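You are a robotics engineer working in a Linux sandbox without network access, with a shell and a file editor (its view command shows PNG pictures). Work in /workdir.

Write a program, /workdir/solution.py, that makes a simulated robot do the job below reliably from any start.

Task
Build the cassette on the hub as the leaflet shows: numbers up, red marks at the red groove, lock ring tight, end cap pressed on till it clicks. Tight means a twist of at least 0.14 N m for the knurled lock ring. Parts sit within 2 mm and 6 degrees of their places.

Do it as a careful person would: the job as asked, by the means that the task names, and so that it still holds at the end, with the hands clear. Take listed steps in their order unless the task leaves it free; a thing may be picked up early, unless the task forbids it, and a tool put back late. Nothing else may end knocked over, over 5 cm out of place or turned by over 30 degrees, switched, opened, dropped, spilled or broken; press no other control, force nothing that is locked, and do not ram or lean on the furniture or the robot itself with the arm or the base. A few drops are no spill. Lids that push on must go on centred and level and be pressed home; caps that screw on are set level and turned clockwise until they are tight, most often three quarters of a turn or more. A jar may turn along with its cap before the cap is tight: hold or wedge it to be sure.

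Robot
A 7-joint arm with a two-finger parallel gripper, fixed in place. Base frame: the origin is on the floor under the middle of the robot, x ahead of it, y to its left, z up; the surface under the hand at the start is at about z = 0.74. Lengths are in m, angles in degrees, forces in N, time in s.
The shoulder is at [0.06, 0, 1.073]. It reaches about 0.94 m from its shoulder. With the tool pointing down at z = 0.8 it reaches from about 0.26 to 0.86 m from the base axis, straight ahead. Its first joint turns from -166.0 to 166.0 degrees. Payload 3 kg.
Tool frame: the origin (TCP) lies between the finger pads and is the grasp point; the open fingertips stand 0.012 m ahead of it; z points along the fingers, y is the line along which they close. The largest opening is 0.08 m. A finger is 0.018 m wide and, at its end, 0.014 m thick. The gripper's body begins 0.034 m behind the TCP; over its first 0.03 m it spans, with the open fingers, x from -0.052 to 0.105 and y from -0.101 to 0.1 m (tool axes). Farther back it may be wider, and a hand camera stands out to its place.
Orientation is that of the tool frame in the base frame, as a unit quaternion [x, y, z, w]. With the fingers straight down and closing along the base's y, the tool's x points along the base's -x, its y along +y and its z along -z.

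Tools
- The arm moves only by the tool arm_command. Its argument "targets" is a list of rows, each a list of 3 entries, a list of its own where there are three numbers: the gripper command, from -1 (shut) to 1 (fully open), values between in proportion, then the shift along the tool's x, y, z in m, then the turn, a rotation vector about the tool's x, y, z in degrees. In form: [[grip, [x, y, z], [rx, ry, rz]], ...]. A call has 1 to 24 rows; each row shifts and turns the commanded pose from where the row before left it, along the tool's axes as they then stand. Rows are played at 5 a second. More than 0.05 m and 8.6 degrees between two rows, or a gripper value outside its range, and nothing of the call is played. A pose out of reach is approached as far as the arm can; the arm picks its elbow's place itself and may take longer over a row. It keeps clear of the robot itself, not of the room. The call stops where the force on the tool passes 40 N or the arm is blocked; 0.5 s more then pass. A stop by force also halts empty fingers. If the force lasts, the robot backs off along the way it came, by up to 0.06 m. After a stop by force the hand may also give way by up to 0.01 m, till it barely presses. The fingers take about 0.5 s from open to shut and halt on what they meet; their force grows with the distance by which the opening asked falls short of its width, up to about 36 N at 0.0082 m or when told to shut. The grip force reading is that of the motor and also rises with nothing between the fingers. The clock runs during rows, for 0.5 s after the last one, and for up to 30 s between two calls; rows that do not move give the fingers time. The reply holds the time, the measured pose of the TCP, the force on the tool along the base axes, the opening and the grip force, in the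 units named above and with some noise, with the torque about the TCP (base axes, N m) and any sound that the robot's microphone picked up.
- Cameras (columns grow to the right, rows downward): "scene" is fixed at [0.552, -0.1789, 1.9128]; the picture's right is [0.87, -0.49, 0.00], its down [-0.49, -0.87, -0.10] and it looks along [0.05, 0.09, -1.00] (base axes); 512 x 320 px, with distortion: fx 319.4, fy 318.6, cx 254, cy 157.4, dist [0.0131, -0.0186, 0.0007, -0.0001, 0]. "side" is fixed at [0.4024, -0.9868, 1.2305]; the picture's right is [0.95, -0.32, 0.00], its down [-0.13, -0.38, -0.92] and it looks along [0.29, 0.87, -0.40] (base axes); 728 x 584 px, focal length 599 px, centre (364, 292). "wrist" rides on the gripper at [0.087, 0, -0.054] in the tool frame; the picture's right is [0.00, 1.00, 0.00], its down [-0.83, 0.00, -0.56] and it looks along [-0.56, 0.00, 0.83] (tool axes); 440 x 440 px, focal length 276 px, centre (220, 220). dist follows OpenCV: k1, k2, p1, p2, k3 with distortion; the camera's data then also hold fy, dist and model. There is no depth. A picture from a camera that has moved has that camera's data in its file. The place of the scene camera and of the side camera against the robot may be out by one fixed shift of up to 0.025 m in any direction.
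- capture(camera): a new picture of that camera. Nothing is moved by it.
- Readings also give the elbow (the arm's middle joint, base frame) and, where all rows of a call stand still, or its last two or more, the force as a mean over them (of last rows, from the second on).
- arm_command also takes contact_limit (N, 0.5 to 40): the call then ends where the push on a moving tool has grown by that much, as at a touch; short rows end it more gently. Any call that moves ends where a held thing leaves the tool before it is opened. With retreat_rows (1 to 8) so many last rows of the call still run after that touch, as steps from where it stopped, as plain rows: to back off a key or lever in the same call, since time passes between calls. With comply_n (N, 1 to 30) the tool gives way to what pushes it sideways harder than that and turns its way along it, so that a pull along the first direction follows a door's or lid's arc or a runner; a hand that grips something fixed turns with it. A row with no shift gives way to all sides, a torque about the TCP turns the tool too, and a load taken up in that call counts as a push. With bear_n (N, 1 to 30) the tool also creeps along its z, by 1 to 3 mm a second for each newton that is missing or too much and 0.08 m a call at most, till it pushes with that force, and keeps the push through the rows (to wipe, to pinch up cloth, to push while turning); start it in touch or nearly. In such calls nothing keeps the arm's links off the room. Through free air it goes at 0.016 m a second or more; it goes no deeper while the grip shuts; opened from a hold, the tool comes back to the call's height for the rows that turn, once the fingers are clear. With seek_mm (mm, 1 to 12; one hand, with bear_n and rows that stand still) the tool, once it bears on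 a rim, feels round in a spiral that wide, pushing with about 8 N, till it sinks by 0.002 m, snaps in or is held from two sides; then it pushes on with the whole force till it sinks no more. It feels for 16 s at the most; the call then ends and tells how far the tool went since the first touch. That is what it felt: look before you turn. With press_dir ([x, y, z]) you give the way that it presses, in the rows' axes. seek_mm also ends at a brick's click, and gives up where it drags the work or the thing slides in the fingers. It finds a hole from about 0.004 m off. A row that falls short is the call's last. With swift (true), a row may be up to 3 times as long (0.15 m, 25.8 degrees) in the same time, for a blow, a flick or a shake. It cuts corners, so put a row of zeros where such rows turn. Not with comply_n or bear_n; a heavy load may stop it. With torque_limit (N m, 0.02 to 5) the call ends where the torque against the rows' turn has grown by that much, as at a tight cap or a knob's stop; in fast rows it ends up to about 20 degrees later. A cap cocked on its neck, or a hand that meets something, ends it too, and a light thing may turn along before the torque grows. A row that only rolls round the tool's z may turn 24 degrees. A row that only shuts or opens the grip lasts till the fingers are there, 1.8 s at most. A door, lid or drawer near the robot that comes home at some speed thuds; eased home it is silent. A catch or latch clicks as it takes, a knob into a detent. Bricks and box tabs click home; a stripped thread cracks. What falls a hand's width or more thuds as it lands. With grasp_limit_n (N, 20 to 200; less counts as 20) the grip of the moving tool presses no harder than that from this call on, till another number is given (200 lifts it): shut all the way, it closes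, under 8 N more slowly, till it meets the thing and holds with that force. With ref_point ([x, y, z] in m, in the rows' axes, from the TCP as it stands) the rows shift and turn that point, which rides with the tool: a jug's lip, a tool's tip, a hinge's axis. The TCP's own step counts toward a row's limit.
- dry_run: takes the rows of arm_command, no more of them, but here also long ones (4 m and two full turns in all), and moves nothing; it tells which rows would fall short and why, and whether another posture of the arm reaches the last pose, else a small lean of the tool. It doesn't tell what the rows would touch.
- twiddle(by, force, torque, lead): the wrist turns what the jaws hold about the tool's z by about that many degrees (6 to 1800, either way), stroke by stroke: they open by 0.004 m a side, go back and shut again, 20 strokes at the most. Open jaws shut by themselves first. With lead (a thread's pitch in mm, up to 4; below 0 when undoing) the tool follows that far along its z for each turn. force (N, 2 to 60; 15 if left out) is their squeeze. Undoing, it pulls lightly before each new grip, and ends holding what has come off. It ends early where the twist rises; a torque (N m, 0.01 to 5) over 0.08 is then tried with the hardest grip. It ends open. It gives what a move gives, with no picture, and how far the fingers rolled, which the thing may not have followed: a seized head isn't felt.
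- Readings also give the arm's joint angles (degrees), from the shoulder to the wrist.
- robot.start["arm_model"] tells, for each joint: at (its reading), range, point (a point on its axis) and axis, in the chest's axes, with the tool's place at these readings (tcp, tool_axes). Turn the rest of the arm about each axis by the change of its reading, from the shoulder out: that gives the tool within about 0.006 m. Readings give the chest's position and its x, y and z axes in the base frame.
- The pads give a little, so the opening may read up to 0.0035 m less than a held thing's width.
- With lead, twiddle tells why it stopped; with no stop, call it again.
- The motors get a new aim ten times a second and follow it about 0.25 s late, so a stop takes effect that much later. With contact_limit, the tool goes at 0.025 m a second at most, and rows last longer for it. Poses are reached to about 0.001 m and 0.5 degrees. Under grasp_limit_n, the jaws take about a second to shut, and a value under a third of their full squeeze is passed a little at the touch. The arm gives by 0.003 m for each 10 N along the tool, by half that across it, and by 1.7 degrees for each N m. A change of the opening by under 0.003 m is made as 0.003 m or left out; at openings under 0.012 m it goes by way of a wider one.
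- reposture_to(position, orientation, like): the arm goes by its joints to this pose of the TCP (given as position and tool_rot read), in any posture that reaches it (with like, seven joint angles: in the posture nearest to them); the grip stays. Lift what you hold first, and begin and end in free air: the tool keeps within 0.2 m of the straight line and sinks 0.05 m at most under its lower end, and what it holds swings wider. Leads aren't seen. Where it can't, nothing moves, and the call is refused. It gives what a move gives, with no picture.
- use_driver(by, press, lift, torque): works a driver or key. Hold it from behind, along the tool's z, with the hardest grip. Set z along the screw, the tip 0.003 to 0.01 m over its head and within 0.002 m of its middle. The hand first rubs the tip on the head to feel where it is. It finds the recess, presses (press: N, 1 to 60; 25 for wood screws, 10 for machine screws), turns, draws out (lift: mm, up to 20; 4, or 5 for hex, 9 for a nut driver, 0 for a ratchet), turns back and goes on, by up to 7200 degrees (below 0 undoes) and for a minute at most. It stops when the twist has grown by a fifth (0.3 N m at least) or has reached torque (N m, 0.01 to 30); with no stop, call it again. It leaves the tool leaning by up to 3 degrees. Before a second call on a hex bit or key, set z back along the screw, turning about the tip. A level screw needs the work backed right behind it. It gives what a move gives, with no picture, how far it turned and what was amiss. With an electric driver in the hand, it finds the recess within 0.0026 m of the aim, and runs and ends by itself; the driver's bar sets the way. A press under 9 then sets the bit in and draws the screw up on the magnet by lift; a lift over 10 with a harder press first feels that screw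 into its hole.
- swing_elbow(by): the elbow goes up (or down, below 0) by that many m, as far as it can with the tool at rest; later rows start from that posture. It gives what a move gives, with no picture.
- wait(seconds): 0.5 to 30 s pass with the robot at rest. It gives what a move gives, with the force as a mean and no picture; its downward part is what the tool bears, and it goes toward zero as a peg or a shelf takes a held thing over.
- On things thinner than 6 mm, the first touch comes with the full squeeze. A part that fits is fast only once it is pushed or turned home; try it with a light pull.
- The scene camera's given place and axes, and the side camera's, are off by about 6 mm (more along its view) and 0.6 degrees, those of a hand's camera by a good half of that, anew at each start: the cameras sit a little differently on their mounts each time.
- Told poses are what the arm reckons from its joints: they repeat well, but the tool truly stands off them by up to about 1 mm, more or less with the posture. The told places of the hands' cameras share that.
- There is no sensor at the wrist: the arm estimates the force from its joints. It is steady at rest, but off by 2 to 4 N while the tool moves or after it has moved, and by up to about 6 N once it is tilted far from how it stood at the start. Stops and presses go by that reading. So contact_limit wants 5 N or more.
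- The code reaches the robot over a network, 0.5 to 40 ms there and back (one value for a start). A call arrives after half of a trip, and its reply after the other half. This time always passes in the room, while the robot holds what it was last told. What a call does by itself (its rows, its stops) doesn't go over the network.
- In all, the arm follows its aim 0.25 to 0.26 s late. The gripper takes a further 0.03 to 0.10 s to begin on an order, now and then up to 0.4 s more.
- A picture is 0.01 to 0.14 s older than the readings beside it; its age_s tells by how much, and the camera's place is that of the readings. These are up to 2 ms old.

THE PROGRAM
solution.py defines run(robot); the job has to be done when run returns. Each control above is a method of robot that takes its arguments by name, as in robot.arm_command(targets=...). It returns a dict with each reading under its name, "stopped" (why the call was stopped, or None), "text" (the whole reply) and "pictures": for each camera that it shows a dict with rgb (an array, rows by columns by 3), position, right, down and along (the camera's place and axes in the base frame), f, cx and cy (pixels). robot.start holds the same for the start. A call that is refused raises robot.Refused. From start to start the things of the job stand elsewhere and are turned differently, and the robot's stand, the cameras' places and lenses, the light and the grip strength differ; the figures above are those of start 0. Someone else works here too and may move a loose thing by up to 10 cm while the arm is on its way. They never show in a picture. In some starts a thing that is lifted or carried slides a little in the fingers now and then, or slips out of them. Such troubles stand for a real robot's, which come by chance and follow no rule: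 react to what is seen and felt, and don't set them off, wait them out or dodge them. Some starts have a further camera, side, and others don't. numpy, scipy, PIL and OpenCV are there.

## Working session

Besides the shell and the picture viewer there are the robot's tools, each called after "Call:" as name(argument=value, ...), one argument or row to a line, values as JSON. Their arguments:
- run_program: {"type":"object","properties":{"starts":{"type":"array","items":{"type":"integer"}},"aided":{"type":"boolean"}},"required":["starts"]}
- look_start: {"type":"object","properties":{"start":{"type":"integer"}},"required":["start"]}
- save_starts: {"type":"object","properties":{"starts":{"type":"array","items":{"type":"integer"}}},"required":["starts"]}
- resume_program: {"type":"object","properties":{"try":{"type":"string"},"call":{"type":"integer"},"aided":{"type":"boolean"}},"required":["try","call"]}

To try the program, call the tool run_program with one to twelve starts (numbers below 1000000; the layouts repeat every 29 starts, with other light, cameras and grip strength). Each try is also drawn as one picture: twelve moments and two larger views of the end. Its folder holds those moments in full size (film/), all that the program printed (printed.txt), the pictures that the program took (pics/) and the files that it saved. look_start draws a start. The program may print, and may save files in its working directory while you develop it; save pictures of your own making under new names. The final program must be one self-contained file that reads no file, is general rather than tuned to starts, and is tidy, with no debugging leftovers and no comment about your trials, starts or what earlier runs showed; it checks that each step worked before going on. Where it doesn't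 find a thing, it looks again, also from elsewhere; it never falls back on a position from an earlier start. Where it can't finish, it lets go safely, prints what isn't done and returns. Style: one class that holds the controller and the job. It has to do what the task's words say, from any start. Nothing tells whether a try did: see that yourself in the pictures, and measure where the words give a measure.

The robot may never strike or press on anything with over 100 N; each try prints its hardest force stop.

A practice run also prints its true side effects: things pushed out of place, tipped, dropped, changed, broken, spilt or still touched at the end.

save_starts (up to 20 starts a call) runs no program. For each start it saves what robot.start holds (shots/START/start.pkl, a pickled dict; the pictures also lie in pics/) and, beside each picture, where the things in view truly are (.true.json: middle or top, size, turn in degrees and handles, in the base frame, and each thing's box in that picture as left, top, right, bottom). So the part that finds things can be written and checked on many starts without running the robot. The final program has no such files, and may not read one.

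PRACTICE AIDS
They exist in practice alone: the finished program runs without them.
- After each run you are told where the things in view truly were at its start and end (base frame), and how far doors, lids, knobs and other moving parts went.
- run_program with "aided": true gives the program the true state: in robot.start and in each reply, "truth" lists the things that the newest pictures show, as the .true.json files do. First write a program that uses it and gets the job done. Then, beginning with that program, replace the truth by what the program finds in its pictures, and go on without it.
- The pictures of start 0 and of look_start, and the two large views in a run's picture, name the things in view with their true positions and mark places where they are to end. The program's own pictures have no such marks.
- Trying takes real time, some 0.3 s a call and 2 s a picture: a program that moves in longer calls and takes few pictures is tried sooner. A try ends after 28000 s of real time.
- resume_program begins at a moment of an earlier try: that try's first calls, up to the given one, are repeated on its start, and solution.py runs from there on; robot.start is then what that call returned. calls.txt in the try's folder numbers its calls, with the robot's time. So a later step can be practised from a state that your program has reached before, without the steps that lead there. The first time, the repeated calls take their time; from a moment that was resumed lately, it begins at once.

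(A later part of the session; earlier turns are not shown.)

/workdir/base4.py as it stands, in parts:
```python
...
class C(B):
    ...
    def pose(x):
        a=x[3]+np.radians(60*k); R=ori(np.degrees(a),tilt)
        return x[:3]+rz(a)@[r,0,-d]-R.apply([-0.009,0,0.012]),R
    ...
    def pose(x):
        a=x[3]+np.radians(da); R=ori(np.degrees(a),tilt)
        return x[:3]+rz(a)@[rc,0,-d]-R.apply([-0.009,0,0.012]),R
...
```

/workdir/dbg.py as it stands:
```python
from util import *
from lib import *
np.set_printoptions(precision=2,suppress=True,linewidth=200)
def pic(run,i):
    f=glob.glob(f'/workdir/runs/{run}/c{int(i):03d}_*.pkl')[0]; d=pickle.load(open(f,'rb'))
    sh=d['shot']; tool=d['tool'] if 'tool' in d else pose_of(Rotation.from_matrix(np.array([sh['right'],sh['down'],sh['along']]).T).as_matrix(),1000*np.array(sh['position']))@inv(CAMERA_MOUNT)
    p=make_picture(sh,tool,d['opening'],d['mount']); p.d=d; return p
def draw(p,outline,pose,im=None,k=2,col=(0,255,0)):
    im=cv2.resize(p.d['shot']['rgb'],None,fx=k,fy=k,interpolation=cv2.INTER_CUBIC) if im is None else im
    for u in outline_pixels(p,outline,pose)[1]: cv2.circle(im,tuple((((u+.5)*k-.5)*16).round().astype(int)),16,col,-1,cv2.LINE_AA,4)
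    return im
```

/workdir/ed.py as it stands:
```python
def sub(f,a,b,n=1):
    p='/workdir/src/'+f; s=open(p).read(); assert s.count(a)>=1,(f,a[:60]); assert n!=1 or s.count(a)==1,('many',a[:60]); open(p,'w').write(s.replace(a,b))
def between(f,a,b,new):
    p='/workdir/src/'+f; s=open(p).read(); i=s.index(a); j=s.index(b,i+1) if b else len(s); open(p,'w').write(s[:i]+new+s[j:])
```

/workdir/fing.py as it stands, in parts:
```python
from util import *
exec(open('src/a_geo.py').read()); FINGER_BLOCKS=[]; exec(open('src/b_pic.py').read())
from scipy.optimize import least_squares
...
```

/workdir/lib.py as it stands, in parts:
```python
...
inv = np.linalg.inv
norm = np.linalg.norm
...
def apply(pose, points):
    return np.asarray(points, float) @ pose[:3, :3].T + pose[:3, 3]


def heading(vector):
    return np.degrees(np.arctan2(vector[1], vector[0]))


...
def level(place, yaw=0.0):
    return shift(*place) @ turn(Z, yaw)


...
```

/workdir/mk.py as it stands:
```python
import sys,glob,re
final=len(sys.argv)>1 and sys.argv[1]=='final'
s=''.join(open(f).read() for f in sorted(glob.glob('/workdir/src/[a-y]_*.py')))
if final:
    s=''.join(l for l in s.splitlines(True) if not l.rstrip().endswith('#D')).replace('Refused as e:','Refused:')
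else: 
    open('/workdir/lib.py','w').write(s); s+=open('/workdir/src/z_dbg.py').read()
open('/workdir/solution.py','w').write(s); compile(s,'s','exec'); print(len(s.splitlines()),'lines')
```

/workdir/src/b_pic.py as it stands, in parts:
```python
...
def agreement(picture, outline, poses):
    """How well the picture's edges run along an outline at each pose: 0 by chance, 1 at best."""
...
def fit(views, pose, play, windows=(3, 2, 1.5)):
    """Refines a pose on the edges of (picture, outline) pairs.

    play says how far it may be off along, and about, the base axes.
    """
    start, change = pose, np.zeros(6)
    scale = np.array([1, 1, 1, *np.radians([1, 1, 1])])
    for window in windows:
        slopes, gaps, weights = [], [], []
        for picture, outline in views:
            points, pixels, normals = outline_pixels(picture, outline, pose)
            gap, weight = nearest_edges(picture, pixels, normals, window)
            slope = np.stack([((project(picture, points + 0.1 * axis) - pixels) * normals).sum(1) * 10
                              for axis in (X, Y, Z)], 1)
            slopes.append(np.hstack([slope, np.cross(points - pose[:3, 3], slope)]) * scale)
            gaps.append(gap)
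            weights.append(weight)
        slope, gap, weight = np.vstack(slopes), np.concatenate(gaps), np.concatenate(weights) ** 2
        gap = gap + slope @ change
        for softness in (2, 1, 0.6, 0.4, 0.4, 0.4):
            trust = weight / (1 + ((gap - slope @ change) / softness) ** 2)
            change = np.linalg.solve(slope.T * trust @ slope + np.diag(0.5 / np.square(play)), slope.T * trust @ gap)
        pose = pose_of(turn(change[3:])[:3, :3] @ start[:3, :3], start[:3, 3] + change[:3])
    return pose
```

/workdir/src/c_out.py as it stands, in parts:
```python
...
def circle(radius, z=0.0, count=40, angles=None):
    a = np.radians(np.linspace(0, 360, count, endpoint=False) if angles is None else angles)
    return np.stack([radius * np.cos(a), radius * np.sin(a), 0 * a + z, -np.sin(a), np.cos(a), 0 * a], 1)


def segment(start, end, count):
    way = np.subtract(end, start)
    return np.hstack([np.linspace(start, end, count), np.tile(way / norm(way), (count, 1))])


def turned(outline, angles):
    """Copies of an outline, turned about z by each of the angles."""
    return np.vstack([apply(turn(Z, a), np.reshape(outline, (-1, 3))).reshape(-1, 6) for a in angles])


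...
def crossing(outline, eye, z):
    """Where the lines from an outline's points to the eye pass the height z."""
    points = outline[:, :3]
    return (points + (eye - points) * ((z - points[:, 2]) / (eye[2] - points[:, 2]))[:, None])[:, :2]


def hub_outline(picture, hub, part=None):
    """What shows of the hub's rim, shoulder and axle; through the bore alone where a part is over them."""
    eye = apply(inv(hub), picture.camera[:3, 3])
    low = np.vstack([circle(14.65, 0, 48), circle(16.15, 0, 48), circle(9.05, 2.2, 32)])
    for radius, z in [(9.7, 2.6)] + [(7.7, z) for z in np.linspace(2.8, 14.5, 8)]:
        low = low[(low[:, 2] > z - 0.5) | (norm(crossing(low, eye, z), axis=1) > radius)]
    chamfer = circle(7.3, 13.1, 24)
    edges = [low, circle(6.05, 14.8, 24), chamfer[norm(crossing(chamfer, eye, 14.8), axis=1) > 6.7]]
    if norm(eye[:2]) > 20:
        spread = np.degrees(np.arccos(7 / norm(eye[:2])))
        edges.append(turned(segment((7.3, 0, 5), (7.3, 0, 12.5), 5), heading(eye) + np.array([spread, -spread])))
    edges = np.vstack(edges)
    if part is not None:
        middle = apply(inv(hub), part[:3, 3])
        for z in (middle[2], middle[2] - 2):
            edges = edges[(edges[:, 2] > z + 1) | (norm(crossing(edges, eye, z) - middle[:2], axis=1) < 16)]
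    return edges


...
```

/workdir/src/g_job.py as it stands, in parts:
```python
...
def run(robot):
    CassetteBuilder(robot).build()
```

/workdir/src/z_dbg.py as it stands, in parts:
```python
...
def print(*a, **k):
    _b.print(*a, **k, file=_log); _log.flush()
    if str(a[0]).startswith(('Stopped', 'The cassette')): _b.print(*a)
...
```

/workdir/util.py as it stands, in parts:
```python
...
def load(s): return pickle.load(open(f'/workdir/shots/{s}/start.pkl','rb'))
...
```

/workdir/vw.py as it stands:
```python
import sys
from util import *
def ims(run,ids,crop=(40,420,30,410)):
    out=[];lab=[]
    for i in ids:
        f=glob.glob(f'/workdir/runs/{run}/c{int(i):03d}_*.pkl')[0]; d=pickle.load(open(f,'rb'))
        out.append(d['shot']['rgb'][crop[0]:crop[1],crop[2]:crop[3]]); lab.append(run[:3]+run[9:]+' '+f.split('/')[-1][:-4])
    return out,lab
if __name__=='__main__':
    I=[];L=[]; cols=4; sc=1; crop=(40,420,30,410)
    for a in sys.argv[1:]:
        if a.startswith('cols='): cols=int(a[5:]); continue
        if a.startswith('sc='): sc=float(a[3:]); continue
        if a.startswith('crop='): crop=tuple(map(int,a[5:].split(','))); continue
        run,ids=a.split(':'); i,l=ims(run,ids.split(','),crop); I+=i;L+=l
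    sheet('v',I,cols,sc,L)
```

Call:
run_program(
  starts=[15,19,20,21,22,23],
  aided=true,
)

```text
start 15: the program ran to its end; ended at 562 s after 480 calls; force stops 0; side effects: none; picture: runs/034_start15/film.png
truly, at the start (base frame, m): spoke guard middle [0.853, 0.219, 0.765], turned -77.0 degrees; gold shim middle [0.774, 0.118, 0.765], turned -77.0 degrees; thirty-two tooth sprocket middle [0.731, -0.388, 0.765], turned -124.0 degrees; black spacer middle [0.672, -0.048, 0.765], turned -77.0 degrees; twenty-nine tooth sprocket middle [0.899, 0.06, 0.765], turned -27.0 degrees; black spacer middle [0.656, 0.025, 0.765], turned -77.0 degrees; twenty-six tooth sprocket middle [0.749, -0.543, 0.765], turned -69.0 degrees; black spacer middle [0.505, -0.328, 0.765], turned -89.0 degrees; twenty-three tooth sprocket middle [0.761, 0.014, 0.765], turned -102.0 degrees; black spacer middle [0.506, -0.403, 0.765], turned -89.0 degrees; twenty tooth sprocket middle [0.619, -0.571, 0.765], turned -29.0 degrees; black spacer middle [0.508, -0.478, 0.765], turned -89.0 degrees; eighteen tooth sprocket middle [0.705, 0.216, 0.765], turned -47.0 degrees; black spacer middle [0.509, -0.553, 0.765], turned -89.0 degrees; sixteen tooth sprocket middle [0.594, -0.345, 0.765], turned -144.0 degrees; black spacer middle [0.624, 0.167, 0.765], turned -77.0 degrees
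truly, at the end (base frame, m): spoke guard middle [0.854, 0.219, 0.765], turned -77.0 degrees; gold shim middle [0.773, 0.118, 0.765], turned -74.0 degrees; thirty-two tooth sprocket middle [0.731, -0.389, 0.765], turned -124.0 degrees; black spacer middle [0.67, -0.049, 0.765], turned -118.0 degrees; twenty-nine tooth sprocket middle [0.829, -0.051, 0.752], turned -18.0 degrees; black spacer middle [0.687, -0.066, 0.762], turned -89.0 degrees; twenty-six tooth sprocket middle [0.749, -0.544, 0.765], turned -69.0 degrees; black spacer middle [0.505, -0.328, 0.765], turned -89.0 degrees; twenty-three tooth sprocket middle [0.751, -0.038, 0.76], turned -102.0 degrees; black spacer middle [0.588, -0.295, 0.753], turned -88.0 degrees; twenty tooth sprocket middle [0.672, -0.277, 0.75], turned -71.0 degrees; black spacer middle [0.508, -0.478, 0.765], turned -89.0 degrees; eighteen tooth sprocket middle [0.7, 0.049, 0.763], turned -45.0 degrees; black spacer middle [0.509, -0.553, 0.765], turned -89.0 degrees; sixteen tooth sprocket middle [0.641, -0.256, 0.741], turned -144.0 degrees; black spacer middle [0.624, 0.166, 0.765], turned -78.0 degrees

start 19: the program ran to its end; ended at 526 s after 468 calls; force stops 0; side effects: none; picture: runs/034_start19/film.png
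truly, at the start (base frame, m): spoke guard middle [0.688, 0.287, 0.765], turned -95.0 degrees; gold shim middle [0.581, 0.215, 0.765], turned -95.0 degrees; thirty-two tooth sprocket middle [0.629, -0.274, 0.765], turned -134.0 degrees; black spacer middle [0.435, 0.087, 0.765], turned -95.0 degrees; twenty-nine tooth sprocket middle [0.684, 0.122, 0.765], turned -45.0 degrees; black spacer middle [0.441, 0.161, 0.765], turned -95.0 degrees; twenty-six tooth sprocket middle [0.618, -0.429, 0.765], turned -79.0 degrees; black spacer middle [0.417, -0.174, 0.765], turned -99.0 degrees; twenty-three tooth sprocket middle [0.538, 0.119, 0.765], turned -120.0 degrees; black spacer middle [0.405, -0.248, 0.765], turned -99.0 degrees; twenty tooth sprocket middle [0.486, -0.433, 0.765], turned -39.0 degrees; black spacer middle [0.393, -0.322, 0.765], turned -99.0 degrees; eighteen tooth sprocket middle [0.546, 0.329, 0.765], turned -65.0 degrees; black spacer middle [0.381, -0.396, 0.765], turned -99.0 degrees; sixteen tooth sprocket middle [0.502, -0.207, 0.765], turned -154.0 degrees; black spacer middle [0.454, 0.306, 0.765], turned -95.0 degrees
truly, at the end (base frame, m): spoke guard middle [0.687, 0.287, 0.765], turned -95.0 degrees; gold shim middle [0.58, 0.215, 0.765], turned -91.0 degrees; thirty-two tooth sprocket middle [0.627, -0.274, 0.765], turned -134.0 degrees; black spacer middle [0.435, 0.087, 0.765], turned -95.0 degrees; twenty-nine tooth sprocket middle [0.684, 0.122, 0.765], turned -45.0 degrees; black spacer middle [0.441, 0.161, 0.765], turned -95.0 degrees; twenty-six tooth sprocket middle [0.611, -0.372, 0.762], turned -76.0 degrees; black spacer middle [0.414, -0.172, 0.765], turned -99.0 degrees; twenty-three tooth sprocket middle [0.538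, 0.119, 0.765], turned -120.0 degrees; black spacer middle [0.43, -0.19, 0.763], turned -128.0 degrees; twenty tooth sprocket middle [0.484, -0.432, 0.765], turned -39.0 degrees; black spacer middle [0.389, -0.321, 0.765], turned -93.0 degrees; eighteen tooth sprocket middle [0.545, 0.329, 0.765], turned -65.0 degrees; black spacer middle [0.379, -0.395, 0.765], turned -99.0 degrees; sixteen tooth sprocket middle [0.501, -0.206, 0.765], turned -154.0 degrees; black spacer middle [0.454, 0.306, 0.765], turned -95.0 degrees

start 20: the program ran to its end; ended at 519 s after 458 calls; force stops 0; side effects: none; picture: runs/034_start20/film.png
truly, at the start (base frame, m): spoke guard middle [0.647, 0.229, 0.765], turned -107.0 degrees; gold shim middle [0.529, 0.181, 0.765], turned -107.0 degrees; thirty-two tooth sprocket middle [0.772, -0.316, 0.765], turned -139.0 degrees; black spacer middle [0.359, 0.085, 0.765], turned -107.0 degrees; twenty-nine tooth sprocket middle [0.61, 0.068, 0.765], turned -57.0 degrees; black spacer middle [0.381, 0.157, 0.765], turned -107.0 degrees; twenty-six tooth sprocket middle [0.75, -0.47, 0.765], turned -84.0 degrees; black spacer middle [0.569, -0.2, 0.765], turned -104.0 degrees; twenty-three tooth sprocket middle [0.467, 0.095, 0.765], turned -132.0 degrees; black spacer middle [0.551, -0.273, 0.765], turned -104.0 degrees; twenty tooth sprocket middle [0.618, -0.464, 0.765], turned -44.0 degrees; black spacer middle [0.533, -0.346, 0.765], turned -104.0 degrees; eighteen tooth sprocket middle [0.517, 0.299, 0.765], turned -77.0 degrees; black spacer middle [0.516, -0.419, 0.765], turned -104.0 degrees; sixteen tooth sprocket middle [0.652, -0.239, 0.765], turned -159.0 degrees; black spacer middle [0.422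, 0.296, 0.765], turned -107.0 degrees
truly, at the end (base frame, m): spoke guard middle [0.628, 0.101, 0.768], turned -107.0 degrees; gold shim middle [0.533, 0.035, 0.756], turned -7.0 degrees; thirty-two tooth sprocket middle [0.772, -0.316, 0.765], turned -139.0 degrees; black spacer middle [0.359, 0.085, 0.765], turned -107.0 degrees; twenty-nine tooth sprocket middle [0.61, 0.068, 0.765], turned -57.0 degrees; black spacer middle [0.381, 0.157, 0.765], turned -107.0 degrees; twenty-six tooth sprocket middle [0.75, -0.47, 0.765], turned -84.0 degrees; black spacer middle [0.615, -0.158, 0.752], turned -157.0 degrees; twenty-three tooth sprocket middle [0.483, 0.063, 0.764], turned -132.0 degrees; black spacer middle [0.55, -0.275, 0.765], turned -102.0 degrees; twenty tooth sprocket middle [0.584, -0.23, 0.766], turned -46.0 degrees; black spacer middle [0.4, -0.064, 0.76], turned 162.0 degrees; eighteen tooth sprocket middle [0.515, 0.298, 0.767], turned -67.0 degrees; black spacer middle [0.514, -0.42, 0.765], turned -109.0 degrees; sixteen tooth sprocket middle [0.652, -0.239, 0.765], turned -159.0 degrees; black spacer middle [0.422, 0.296, 0.765], turned -107.0 degrees

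start 21: the program ran to its end; ended at 523 s after 457 calls; force stops 0; side effects: none; picture: runs/034_start21/film.png
truly, at the start (base frame, m): spoke guard middle [0.703, 0.364, 0.765], turned -73.0 degrees; gold shim middle [0.632, 0.258, 0.765], turned -73.0 degrees; thirty-two tooth sprocket middle [0.819, -0.233, 0.765], turned -130.0 degrees; black spacer middle [0.544, 0.084, 0.765], turned -73.0 degrees; twenty-nine tooth sprocket middle [0.762, 0.21, 0.765], turned -23.0 degrees; black spacer middle [0.522, 0.156, 0.765], turned -73.0 degrees; twenty-six tooth sprocket middle [0.82, -0.389, 0.765], turned -75.0 degrees; black spacer middle [0.6, -0.15, 0.765], turned -95.0 degrees; twenty-three tooth sprocket middle [0.628, 0.153, 0.765], turned -98.0 degrees; black spacer middle [0.593, -0.225, 0.765], turned -95.0 degrees; twenty tooth sprocket middle [0.689, -0.403, 0.765], turned -35.0 degrees; black spacer middle [0.587, -0.3, 0.765], turned -95.0 degrees; eighteen tooth sprocket middle [0.556, 0.35, 0.765], turned -43.0 degrees; black spacer middle [0.581, -0.374, 0.765], turned -95.0 degrees; sixteen tooth sprocket middle [0.687, -0.176, 0.765], turned -150.0 degrees; black spacer middle [0.479, 0.294, 0.765], turned -73.0 degrees
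truly, at the end (base frame, m): spoke guard middle [0.704, 0.364, 0.765], turned -73.0 degrees; gold shim middle [0.639, 0.087, 0.753], turned -71.0 degrees; thirty-two tooth sprocket middle [0.819, -0.233, 0.765], turned -130.0 degrees; black spacer middle [0.544, 0.084, 0.765], turned -73.0 degrees; twenty-nine tooth sprocket middle [0.762, 0.21, 0.765], turned -23.0 degrees; black spacer middle [0.522, 0.156, 0.765], turned -73.0 degrees; twenty-six tooth sprocket middle [0.82, -0.389, 0.765], turned -75.0 degrees; black spacer middle [0.601, -0.127, 0.76], turned -114.0 degrees; twenty-three tooth sprocket middle [0.628, 0.152, 0.765], turned -98.0 degrees; black spacer middle [0.592, -0.224, 0.765], turned -92.0 degrees; twenty tooth sprocket middle [0.689, -0.403, 0.765], turned -35.0 degrees; black spacer middle [0.587, -0.3, 0.765], turned -95.0 degrees; eighteen tooth sprocket middle [0.553, 0.358, 0.766], turned -60.0 degrees; black spacer middle [0.65, -0.05, 0.853], turned -120.0 degrees; sixteen tooth sprocket middle [0.687, -0.177, 0.765], turned -150.0 degrees; black spacer middle [0.479, 0.294, 0.765], turned -73.0 degrees

start 22: the program ran to its end; ended at 552 s after 484 calls; force stops 0; side effects: none; picture: runs/034_start22/film.png
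truly, at the start (base frame, m): spoke guard middle [0.751, 0.237, 0.765], turned -93.0 degrees; gold shim middle [0.648, 0.161, 0.765], turned -93.0 degrees; thirty-two tooth sprocket middle [0.754, -0.384, 0.765], turned -137.0 degrees; black spacer middle [0.506, 0.027, 0.765], turned -93.0 degrees; twenty-nine tooth sprocket middle [0.754, 0.071, 0.765], turned -43.0 degrees; black spacer middle [0.51, 0.102, 0.765], turned -93.0 degrees; twenty-six tooth sprocket middle [0.737, -0.539, 0.765], turned -82.0 degrees; black spacer middle [0.547, -0.275, 0.765], turned -102.0 degrees; twenty-three tooth sprocket middle [0.608, 0.063, 0.765], turned -118.0 degrees; black spacer middle [0.531, -0.349, 0.765], turned -102.0 degrees; twenty tooth sprocket middle [0.604, -0.537, 0.765], turned -42.0 degrees; black spacer middle [0.516, -0.422, 0.765], turned -102.0 degrees; eighteen tooth sprocket middle [0.608, 0.273, 0.765], turned -63.0 degrees; black spacer middle [0.501, -0.496, 0.765], turned -102.0 degrees; sixteen tooth sprocket middle [0.63, -0.312, 0.765], turned -157.0 degrees; black spacer middle [0.516, 0.247, 0.765], turned -93.0 degrees
truly, at the end (base frame, m): spoke guard middle [0.751, 0.236, 0.765], turned -92.0 degrees; gold shim middle [0.647, 0.161, 0.765], turned -90.0 degrees; thirty-two tooth sprocket middle [0.6, -0.15, 0.857], turned -90.0 degrees; black spacer middle [0.506, 0.027, 0.765], turned -93.0 degrees; twenty-nine tooth sprocket middle [0.754, 0.072, 0.765], turned -43.0 degrees; black spacer middle [0.51, 0.102, 0.765], turned -93.0 degrees; twenty-six tooth sprocket middle [0.737, -0.539, 0.765], turned -82.0 degrees; black spacer middle [0.549, -0.301, 0.763], turned 78.0 degrees; twenty-three tooth sprocket middle [0.608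, 0.063, 0.765], turned -118.0 degrees; black spacer middle [0.564, -0.238, 0.749], turned -53.0 degrees; twenty tooth sprocket middle [0.604, -0.537, 0.765], turned -42.0 degrees; black spacer middle [0.516, -0.423, 0.765], turned -102.0 degrees; eighteen tooth sprocket middle [0.607, 0.273, 0.765], turned -60.0 degrees; black spacer middle [0.5, -0.496, 0.765], turned -102.0 degrees; sixteen tooth sprocket middle [0.618, -0.257, 0.752], turned -159.0 degrees; black spacer middle [0.514, 0.247, 0.765], turned -86.0 degrees

start 23: the program ran to its end; ended at 481 s after 424 calls; force stops 0; side effects: none; picture: runs/034_start23/film.png
truly, at the start (base frame, m): spoke guard middle [0.799, 0.391, 0.765], turned -82.0 degrees; gold shim middle [0.711, 0.297, 0.765], turned -82.0 degrees; thirty-two tooth sprocket middle [0.618, -0.188, 0.765], turned -101.0 degrees; black spacer middle [0.598, 0.139, 0.765], turned -82.0 degrees; twenty-nine tooth sprocket middle [0.832, 0.229, 0.765], turned -32.0 degrees; black spacer middle [0.587, 0.213, 0.765], turned -82.0 degrees; twenty-six tooth sprocket middle [0.694, -0.323, 0.765], turned -46.0 degrees; black spacer middle [0.386, -0.22, 0.765], turned -66.0 degrees; twenty-three tooth sprocket middle [0.691, 0.194, 0.765], turned -107.0 degrees; black spacer middle [0.417, -0.288, 0.765], turned -66.0 degrees; twenty tooth sprocket middle [0.586, -0.399, 0.765], turned -6.0 degrees; black spacer middle [0.447, -0.357, 0.765], turned -66.0 degrees; eighteen tooth sprocket middle [0.651, 0.4, 0.765], turned -52.0 degrees; black spacer middle [0.477, -0.425, 0.765], turned -66.0 degrees; sixteen tooth sprocket middle [0.475, -0.2, 0.765], turned -121.0 degrees; black spacer middle [0.566, 0.357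, 0.765], turned -82.0 degrees
truly, at the end (base frame, m): spoke guard middle [0.799, 0.391, 0.765], turned -82.0 degrees; gold shim middle [0.711, 0.297, 0.765], turned -81.0 degrees; thirty-two tooth sprocket middle [0.618, -0.188, 0.767], turned -101.0 degrees; black spacer middle [0.598, 0.139, 0.765], turned -82.0 degrees; twenty-nine tooth sprocket middle [0.743, 0.097, 0.749], turned -31.0 degrees; black spacer middle [0.587, 0.213, 0.765], turned -82.0 degrees; twenty-six tooth sprocket middle [0.677, -0.238, 0.76], turned -46.0 degrees; black spacer middle [0.386, -0.22, 0.765], turned -66.0 degrees; twenty-three tooth sprocket middle [0.691, 0.194, 0.765], turned -106.0 degrees; black spacer middle [0.415, -0.289, 0.765], turned -71.0 degrees; twenty tooth sprocket middle [0.585, -0.399, 0.765], turned -6.0 degrees; black spacer middle [0.447, -0.357, 0.765], turned -66.0 degrees; eighteen tooth sprocket middle [0.651, 0.4, 0.765], turned -52.0 degrees; black spacer middle [0.477, -0.425, 0.765], turned -66.0 degrees; sixteen tooth sprocket middle [0.475, -0.201, 0.765], turned -121.0 degrees; black spacer middle [0.567, 0.357, 0.765], turned -82.0 degrees
```

```bash
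cd /workdir; for s in 15 19 20 21 22 23; do echo $s; grep -ho "DROP.*" runs/034_start$s/log.txt | sed 's/from.*to//; s/ sprocket//; s/DROP //; s/yaw.*\[/[/' | grep -v "dist [0-2] tilt 0 "; grep -c "DROP.*dist [0-2] tilt 0 " runs/034_start$s/log.txt; done
```

```text
15
12T rise not seen
29T way 17  [825. -47. 755.] dist 10 tilt 14 [0.733, 0.778]
spacer way 23  [665. -25. 763.] dist 7 tilt 28 [0.752, 0.774]
end cap way not seen
23T way 39  [750. -37. 760.] dist 6 tilt 14 [0.746, 0.775]
14T way not seen
spacer lift 67  [690. -59. 765.] dist 235 tilt 22 [0.752, 0.777]
spacer way 73  [ 588. -295.  753.] dist 1 tilt 33 [0.74, 0.766]
18T way 79  [700.  49. 763.] dist 5 tilt 15 [0.748, 0.778]
20T hub 91  [ 672. -277.  750.] dist 1 tilt 10 [0.74, 0.76]
5
19
end cap way not seen
26T way 16  [ 616. -367.  768.] dist 0 tilt 2 [0.766, 0.771]
lock ring lift not seen
spacer way 38  [ 431. -191.  763.] dist 38 tilt 153 [0.75, 0.776]
12T lift not seen
14T hub not seen
9
20
23T way 12  [483.  63. 764.] dist 2 tilt 13 [0.749, 0.778]
spacer way 18  [ 565. -219.  764.] dist 3 tilt 30 [0.75, 0.777]
spacer way 36  [ 589. -139.  760.] dist 43 tilt 150 [0.746, 0.775]
end cap way not seen
14T way not seen
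20T way 50  [ 594. -234.  768.] dist 1 tilt 2 [0.765, 0.771]
spacer lift 56  [ 615. -158.  752.] dist 280 tilt 172 [0.747, 0.756]
12T way not seen
18T top 66  [515. 298. 767.] dist 3 tilt 8 [0.76, 0.775]
lock ring way not seen
spoke guard way 76  [628. 101. 768.] dist 2 tilt 3 [0.762, 0.775]
gold shim way 88  [533.  35. 756.] dist 33 tilt 171 [0.751, 0.762]
3
21
lock ring way not seen
end cap way not seen
14T lift not seen
12T lift not seen
spacer way 46  [ 601. -127.  760.] dist 10 tilt 39 [0.742, 0.777]
gold shim way 70  [639.  87. 753.] dist 4 tilt 0 [0.752, 0.754]
18T top 82  [553. 358. 766.] dist 8 tilt 19 [0.75, 0.781]
8
22
spacer way 12  [ 549. -301.  763.] dist 55 tilt 155 [0.751, 0.775]
14T lift not seen
spacer way 52  [ 568. -240.  750.] dist 4 tilt 156 [0.736, 0.763]
16T way 64  [ 618. -257.  752.] dist 1 tilt 20 [0.736, 0.769]
end cap way not seen
lock ring rise not seen
12T way not seen
32T hub 94  [ 600. -150.  857.] dist 0 tilt 10 [0.839, 0.875]
8
23
14T rise not seen
26T way 41  [ 677. -238.  760.] dist 2 tilt 7 [0.751, 0.768]
29T way 47  [743.  97. 749.] dist 1 tilt 7 [0.737, 0.761]
end cap rise not seen
12T top not seen
8
```

```bash
cd /workdir && python3 - <<'E'
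import pickle,glob
names=set()
for f in glob.glob('runs/034_start20/c*.pkl'):
    d=pickle.load(open(f,'rb')); 
    names|={t['name'] for t in d['truth'] or []}
print(names)
E
grep -n -B3 "not seen" runs/034_start2[012]/log.txt | grep "not seen" | cut -c1-120; python3 vw.py 034_start15:17,18,23,24,25,39,40,73,74,79,80,92 cols=6 sc=0.72 crop=0,440,0,440
```

```text
{'eighteen tooth sprocket', 'twenty-three tooth sprocket', 'twenty tooth sprocket', 'gold shim', 'twenty-six tooth sprocket', 'black spacer', 'thirty-two tooth sprocket', 'spoke guard', 'sixteen tooth sprocket', 'twenty-nine tooth sprocket'}
runs/034_start20/log.txt:48:      [c042]DROP end cap way not seen
runs/034_start20/log.txt:55:      [c046]DROP 14T sprocket way not seen
runs/034_start20/log.txt:76:      [c062]DROP 12T sprocket way not seen
runs/034_start20/log.txt:90:      [c072]DROP lock ring way not seen
runs/034_start21/log.txt:10:      [c012]DROP lock ring way not seen
runs/034_start21/log.txt:23:      [c022]DROP end cap way not seen
runs/034_start21/log.txt:29:      [c026]DROP 14T sprocket lift not seen
runs/034_start21/log.txt:48:      [c042]DROP 12T sprocket lift not seen
runs/034_start22/log.txt:30:      [c030]DROP 14T sprocket lift not seen
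runs/034_start22/log.txt:90:      [c082]DROP end cap way not seen
runs/034_start22/log.txt:97:      [c086]DROP lock ring rise not seen
runs/034_start22/log.txt:104:      [c090]DROP 12T sprocket way not seen
```

View /workdir/tmp/v.png

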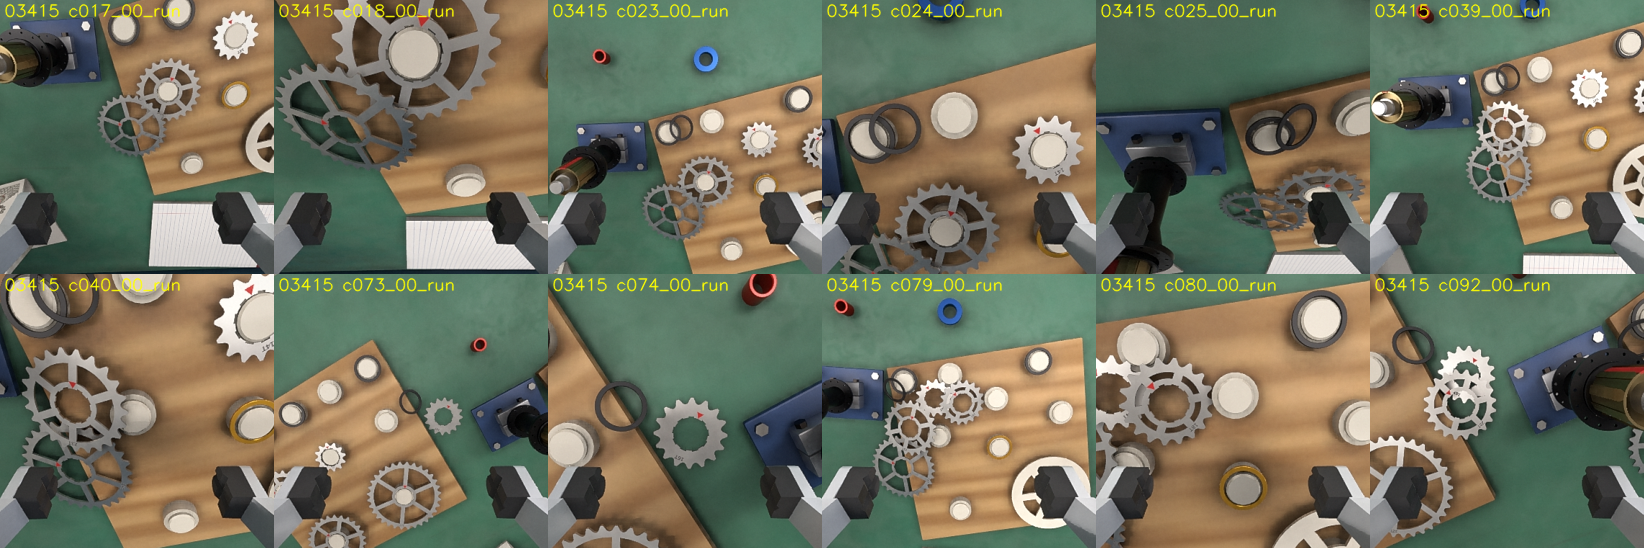

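```bash
cd /workdir && python3 - <<'E'
import re,subprocess
a=[]
for s in (15,19,20,21,22,23):
    for l in open(f'runs/034_start{s}/log.txt'):
        m=re.search(r'\[c(\d+)\]DROP (end cap|lock ring) (\w+)',l)
        if m: a.append(f'034_start{s}:{m[1]}'); print(s,m[2],m[3])
subprocess.run(['python3','vw.py',*a,'cols=5','crop=60,380,60,380'])
E
```

```text
15 end cap way
19 end cap way
19 lock ring lift
20 end cap way
20 lock ring way
21 lock ring way
21 end cap way
22 end cap way
22 lock ring rise
23 end cap rise
```

View /workdir/tmp/v.png

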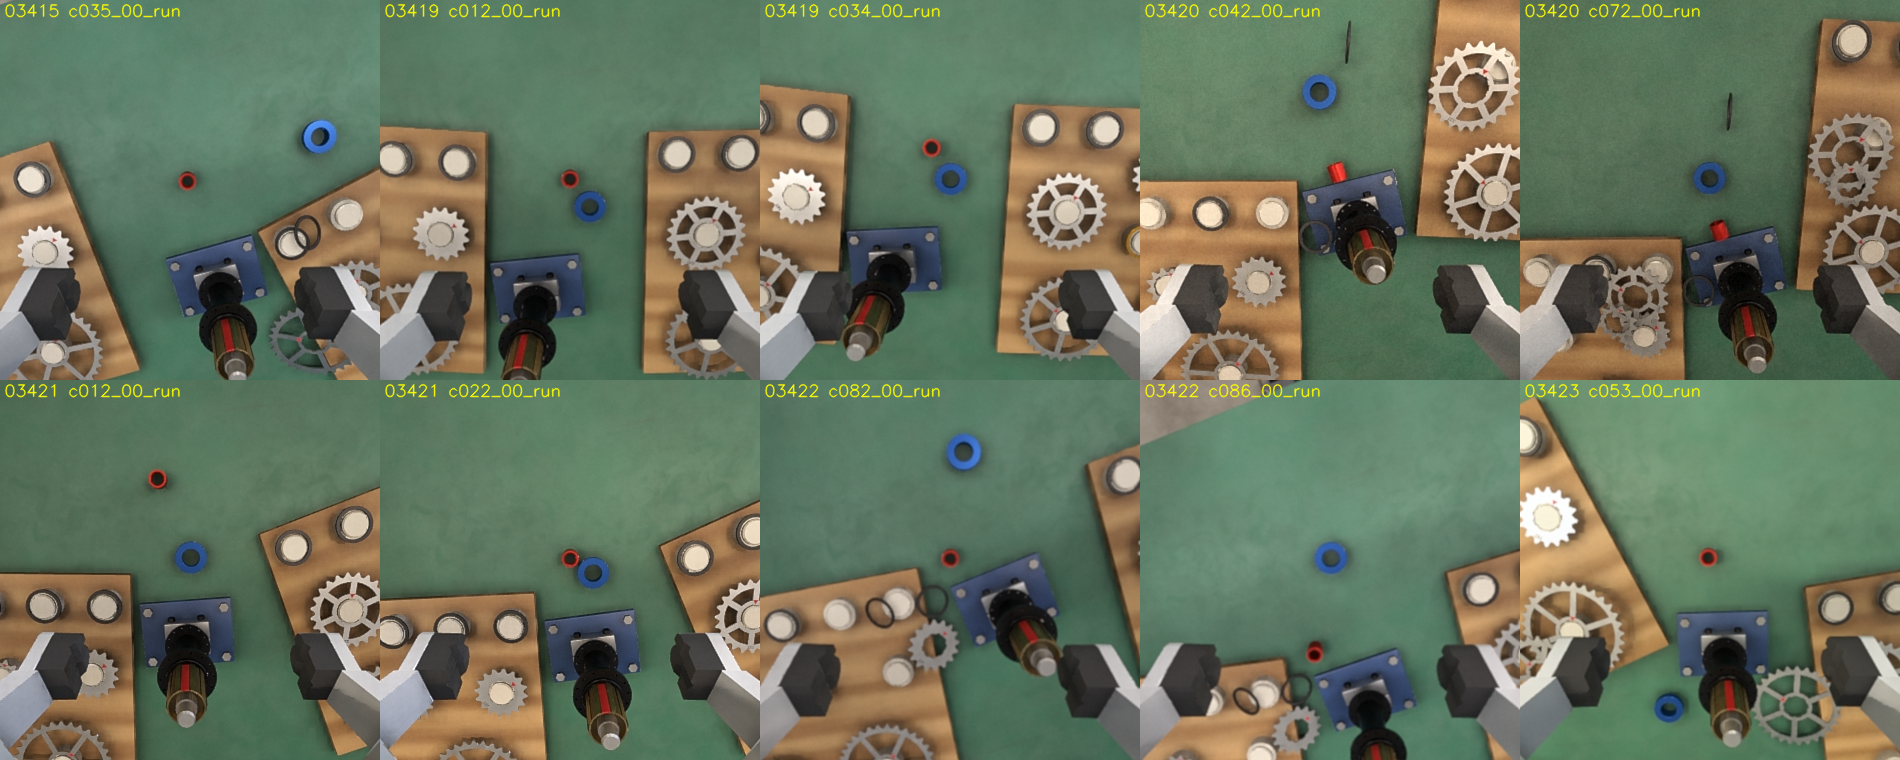

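```bash
cd /workdir && python3 - <<'E'
from ed import *
sub('b_pic.py',"""    play says how far it may be off along, and about, the base axes.
    \"\"\"
    start, change = pose, np.zeros(6)
""","""    play says how far it may be off along, and about, its own axes.
    \"\"\"
    start, change = pose, np.zeros(6)
    axes = np.kron(np.eye(2), pose[:3, :3])
    stiffness = axes @ np.diag(0.5 / np.square(play)) @ axes.T
""")
sub('b_pic.py',"slope + np.diag(0.5 / np.square(play)), slope.T","slope + stiffness, slope.T")
sub('c_out.py','''def hub_outline(''','''def flanks(radius, low, high, eye):
    """The two straight edges that an upright cylinder shows to an eye beside it."""
    if norm(eye[:2]) < 2.5 * radius:
        return np.zeros((0, 6))
    spread = np.degrees(np.arccos(radius / norm(eye[:2])))
    return turned(segment((radius, 0, low), (radius, 0, high), int((high - low) / 2) + 2),
                  heading(eye) + np.array([spread, -spread]))


def tube_outline(outer, inner, height, eye):
    """The edges of a tube under z = 0; of a low one only those that stand against the background."""
    near, far = (0, -height) if eye[2] > -height / 2 else (-height, 0)
    rim, bore = circle(outer, far), circle(inner, far)
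    wall_shows, bore_shows = rim[:, :2] @ eye[:2] > outer ** 2, bore[:, :2] @ eye[:2] < inner ** 2
    edges = [rim[wall_shows], bore[bore_shows & (norm(crossing(bore, eye, near), axis=1) < inner)]]
    if height < 5:
        return np.vstack(edges + [circle(outer, near)[~wall_shows], circle(inner, near)[~bore_shows]])
    return np.vstack([edges[0], circle(outer, near), circle(inner, near), flanks(outer, 1 - height, -1, eye)])


def hub_outline(''')
sub('c_out.py','''    edges = [low, circle(6.05, 14.8, 24), chamfer[norm(crossing(chamfer, eye, 14.8), axis=1) > 6.7]]
    if norm(eye[:2]) > 20:
        spread = np.degrees(np.arccos(7 / norm(eye[:2])))
        edges.append(turned(segment((7.3, 0, 5), (7.3, 0, 12.5), 5), heading(eye) + np.array([spread, -spread])))
    edges = np.vstack(edges)
''','''    edges = np.vstack([low, circle(6.05, 14.8, 24), chamfer[norm(crossing(chamfer, eye, 14.8), axis=1) > 6.7],
                       flanks(7.3, 5, 12.5, eye)])
''')
E
python3 mk.py; cat > t1.py <<'E'
from dbg import *
# ring flange height and tube dims from hover pictures (known level)
import re
def hov(run,name):
    part=None
    for l in open(f'runs/{run}/log.txt'):
        m=re.search(r'grip (.*) cost',l)
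        if m: part=m[1]
        m=re.search(r'\[c(\d+)\]\s+\[c(\d+)\]\s+hover \[(.*?)\]',l)
        if m and part==name: yield int(m[1]),int(m[2]),np.array(m[3].split(),float)
def sc(p,pose,o,i,h):
    f=lambda pose: tube_outline(o,i,h,apply(inv(pose),p.camera[:3,3]))
    for _ in range(2): pose=fit([(p,f(pose))],pose,(3,3,3,.01,.01,.01))
    return agreement(p,f(pose),pose),pose[2,3]
for name,O,I,H in (('lock ring',[19.6,19.8,20],[10.95],[6,7,7.5,8,8.5,9,10]),('end cap',[10,10.2,10.4],[7,7.2,7.5],[19.5,20,20.5,21,21.5]),('spacer',[21.2,21.35,21.5],[17.6,17.8,18],[2,2.25]),('gold shim',[21.2,21.35,21.5],[17.6,17.8,18],[1.5,1.8,2.1])):
    D=[(pic(r,i),level(c)) for r in ('033_start11','033_start16','033_start17','033_start18') for a,b,c in list(hov(r,name))[:2] for i in (a,b)]
    res=[(*np.mean([sc(p,q,o,i,h) for p,q in D],0).round(3),o,i,h) for o in O for i in I for h in H]
    print(name,len(D),np.array(sorted(res)[::-1][:5]).tolist())
E
python3 t1.py
```

```text
1119 lines
lock ring 16 [[0.825, 753.781, 19.6, 10.95, 7.5], [0.823, 754.0, 19.6, 10.95, 7.0], [0.823, 753.107, 19.8, 10.95, 7.5], [0.822, 753.332, 19.8, 10.95, 7.0], [0.82, 752.383, 20.0, 10.95, 7.5]]
end cap 10 [[0.895, 759.718, 10.0, 7.5, 20.5], [0.895, 758.777, 10.2, 7.5, 20.5], [0.895, 758.271, 10.2, 7.5, 21.0], [0.894, 760.338, 10.0, 7.5, 20.0], [0.893, 760.925, 10.0, 7.2, 20.0]]
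spacer 16 [[0.891, 766.617, 21.5, 17.6, 2.25], [0.888, 766.603, 21.5, 17.6, 2.0], [0.884, 767.257, 21.35, 17.6, 2.25], [0.88, 767.293, 21.35, 17.6, 2.0], [0.877, 766.364, 21.5, 17.8, 2.25]]
gold shim 8 [[0.805, 765.391, 21.5, 17.6, 2.1], [0.804, 765.523, 21.5, 17.6, 1.8], [0.802, 766.028, 21.35, 17.6, 2.1], [0.802, 765.46, 21.5, 17.6, 1.5], [0.8, 765.978, 21.35, 17.6, 1.8]]
```

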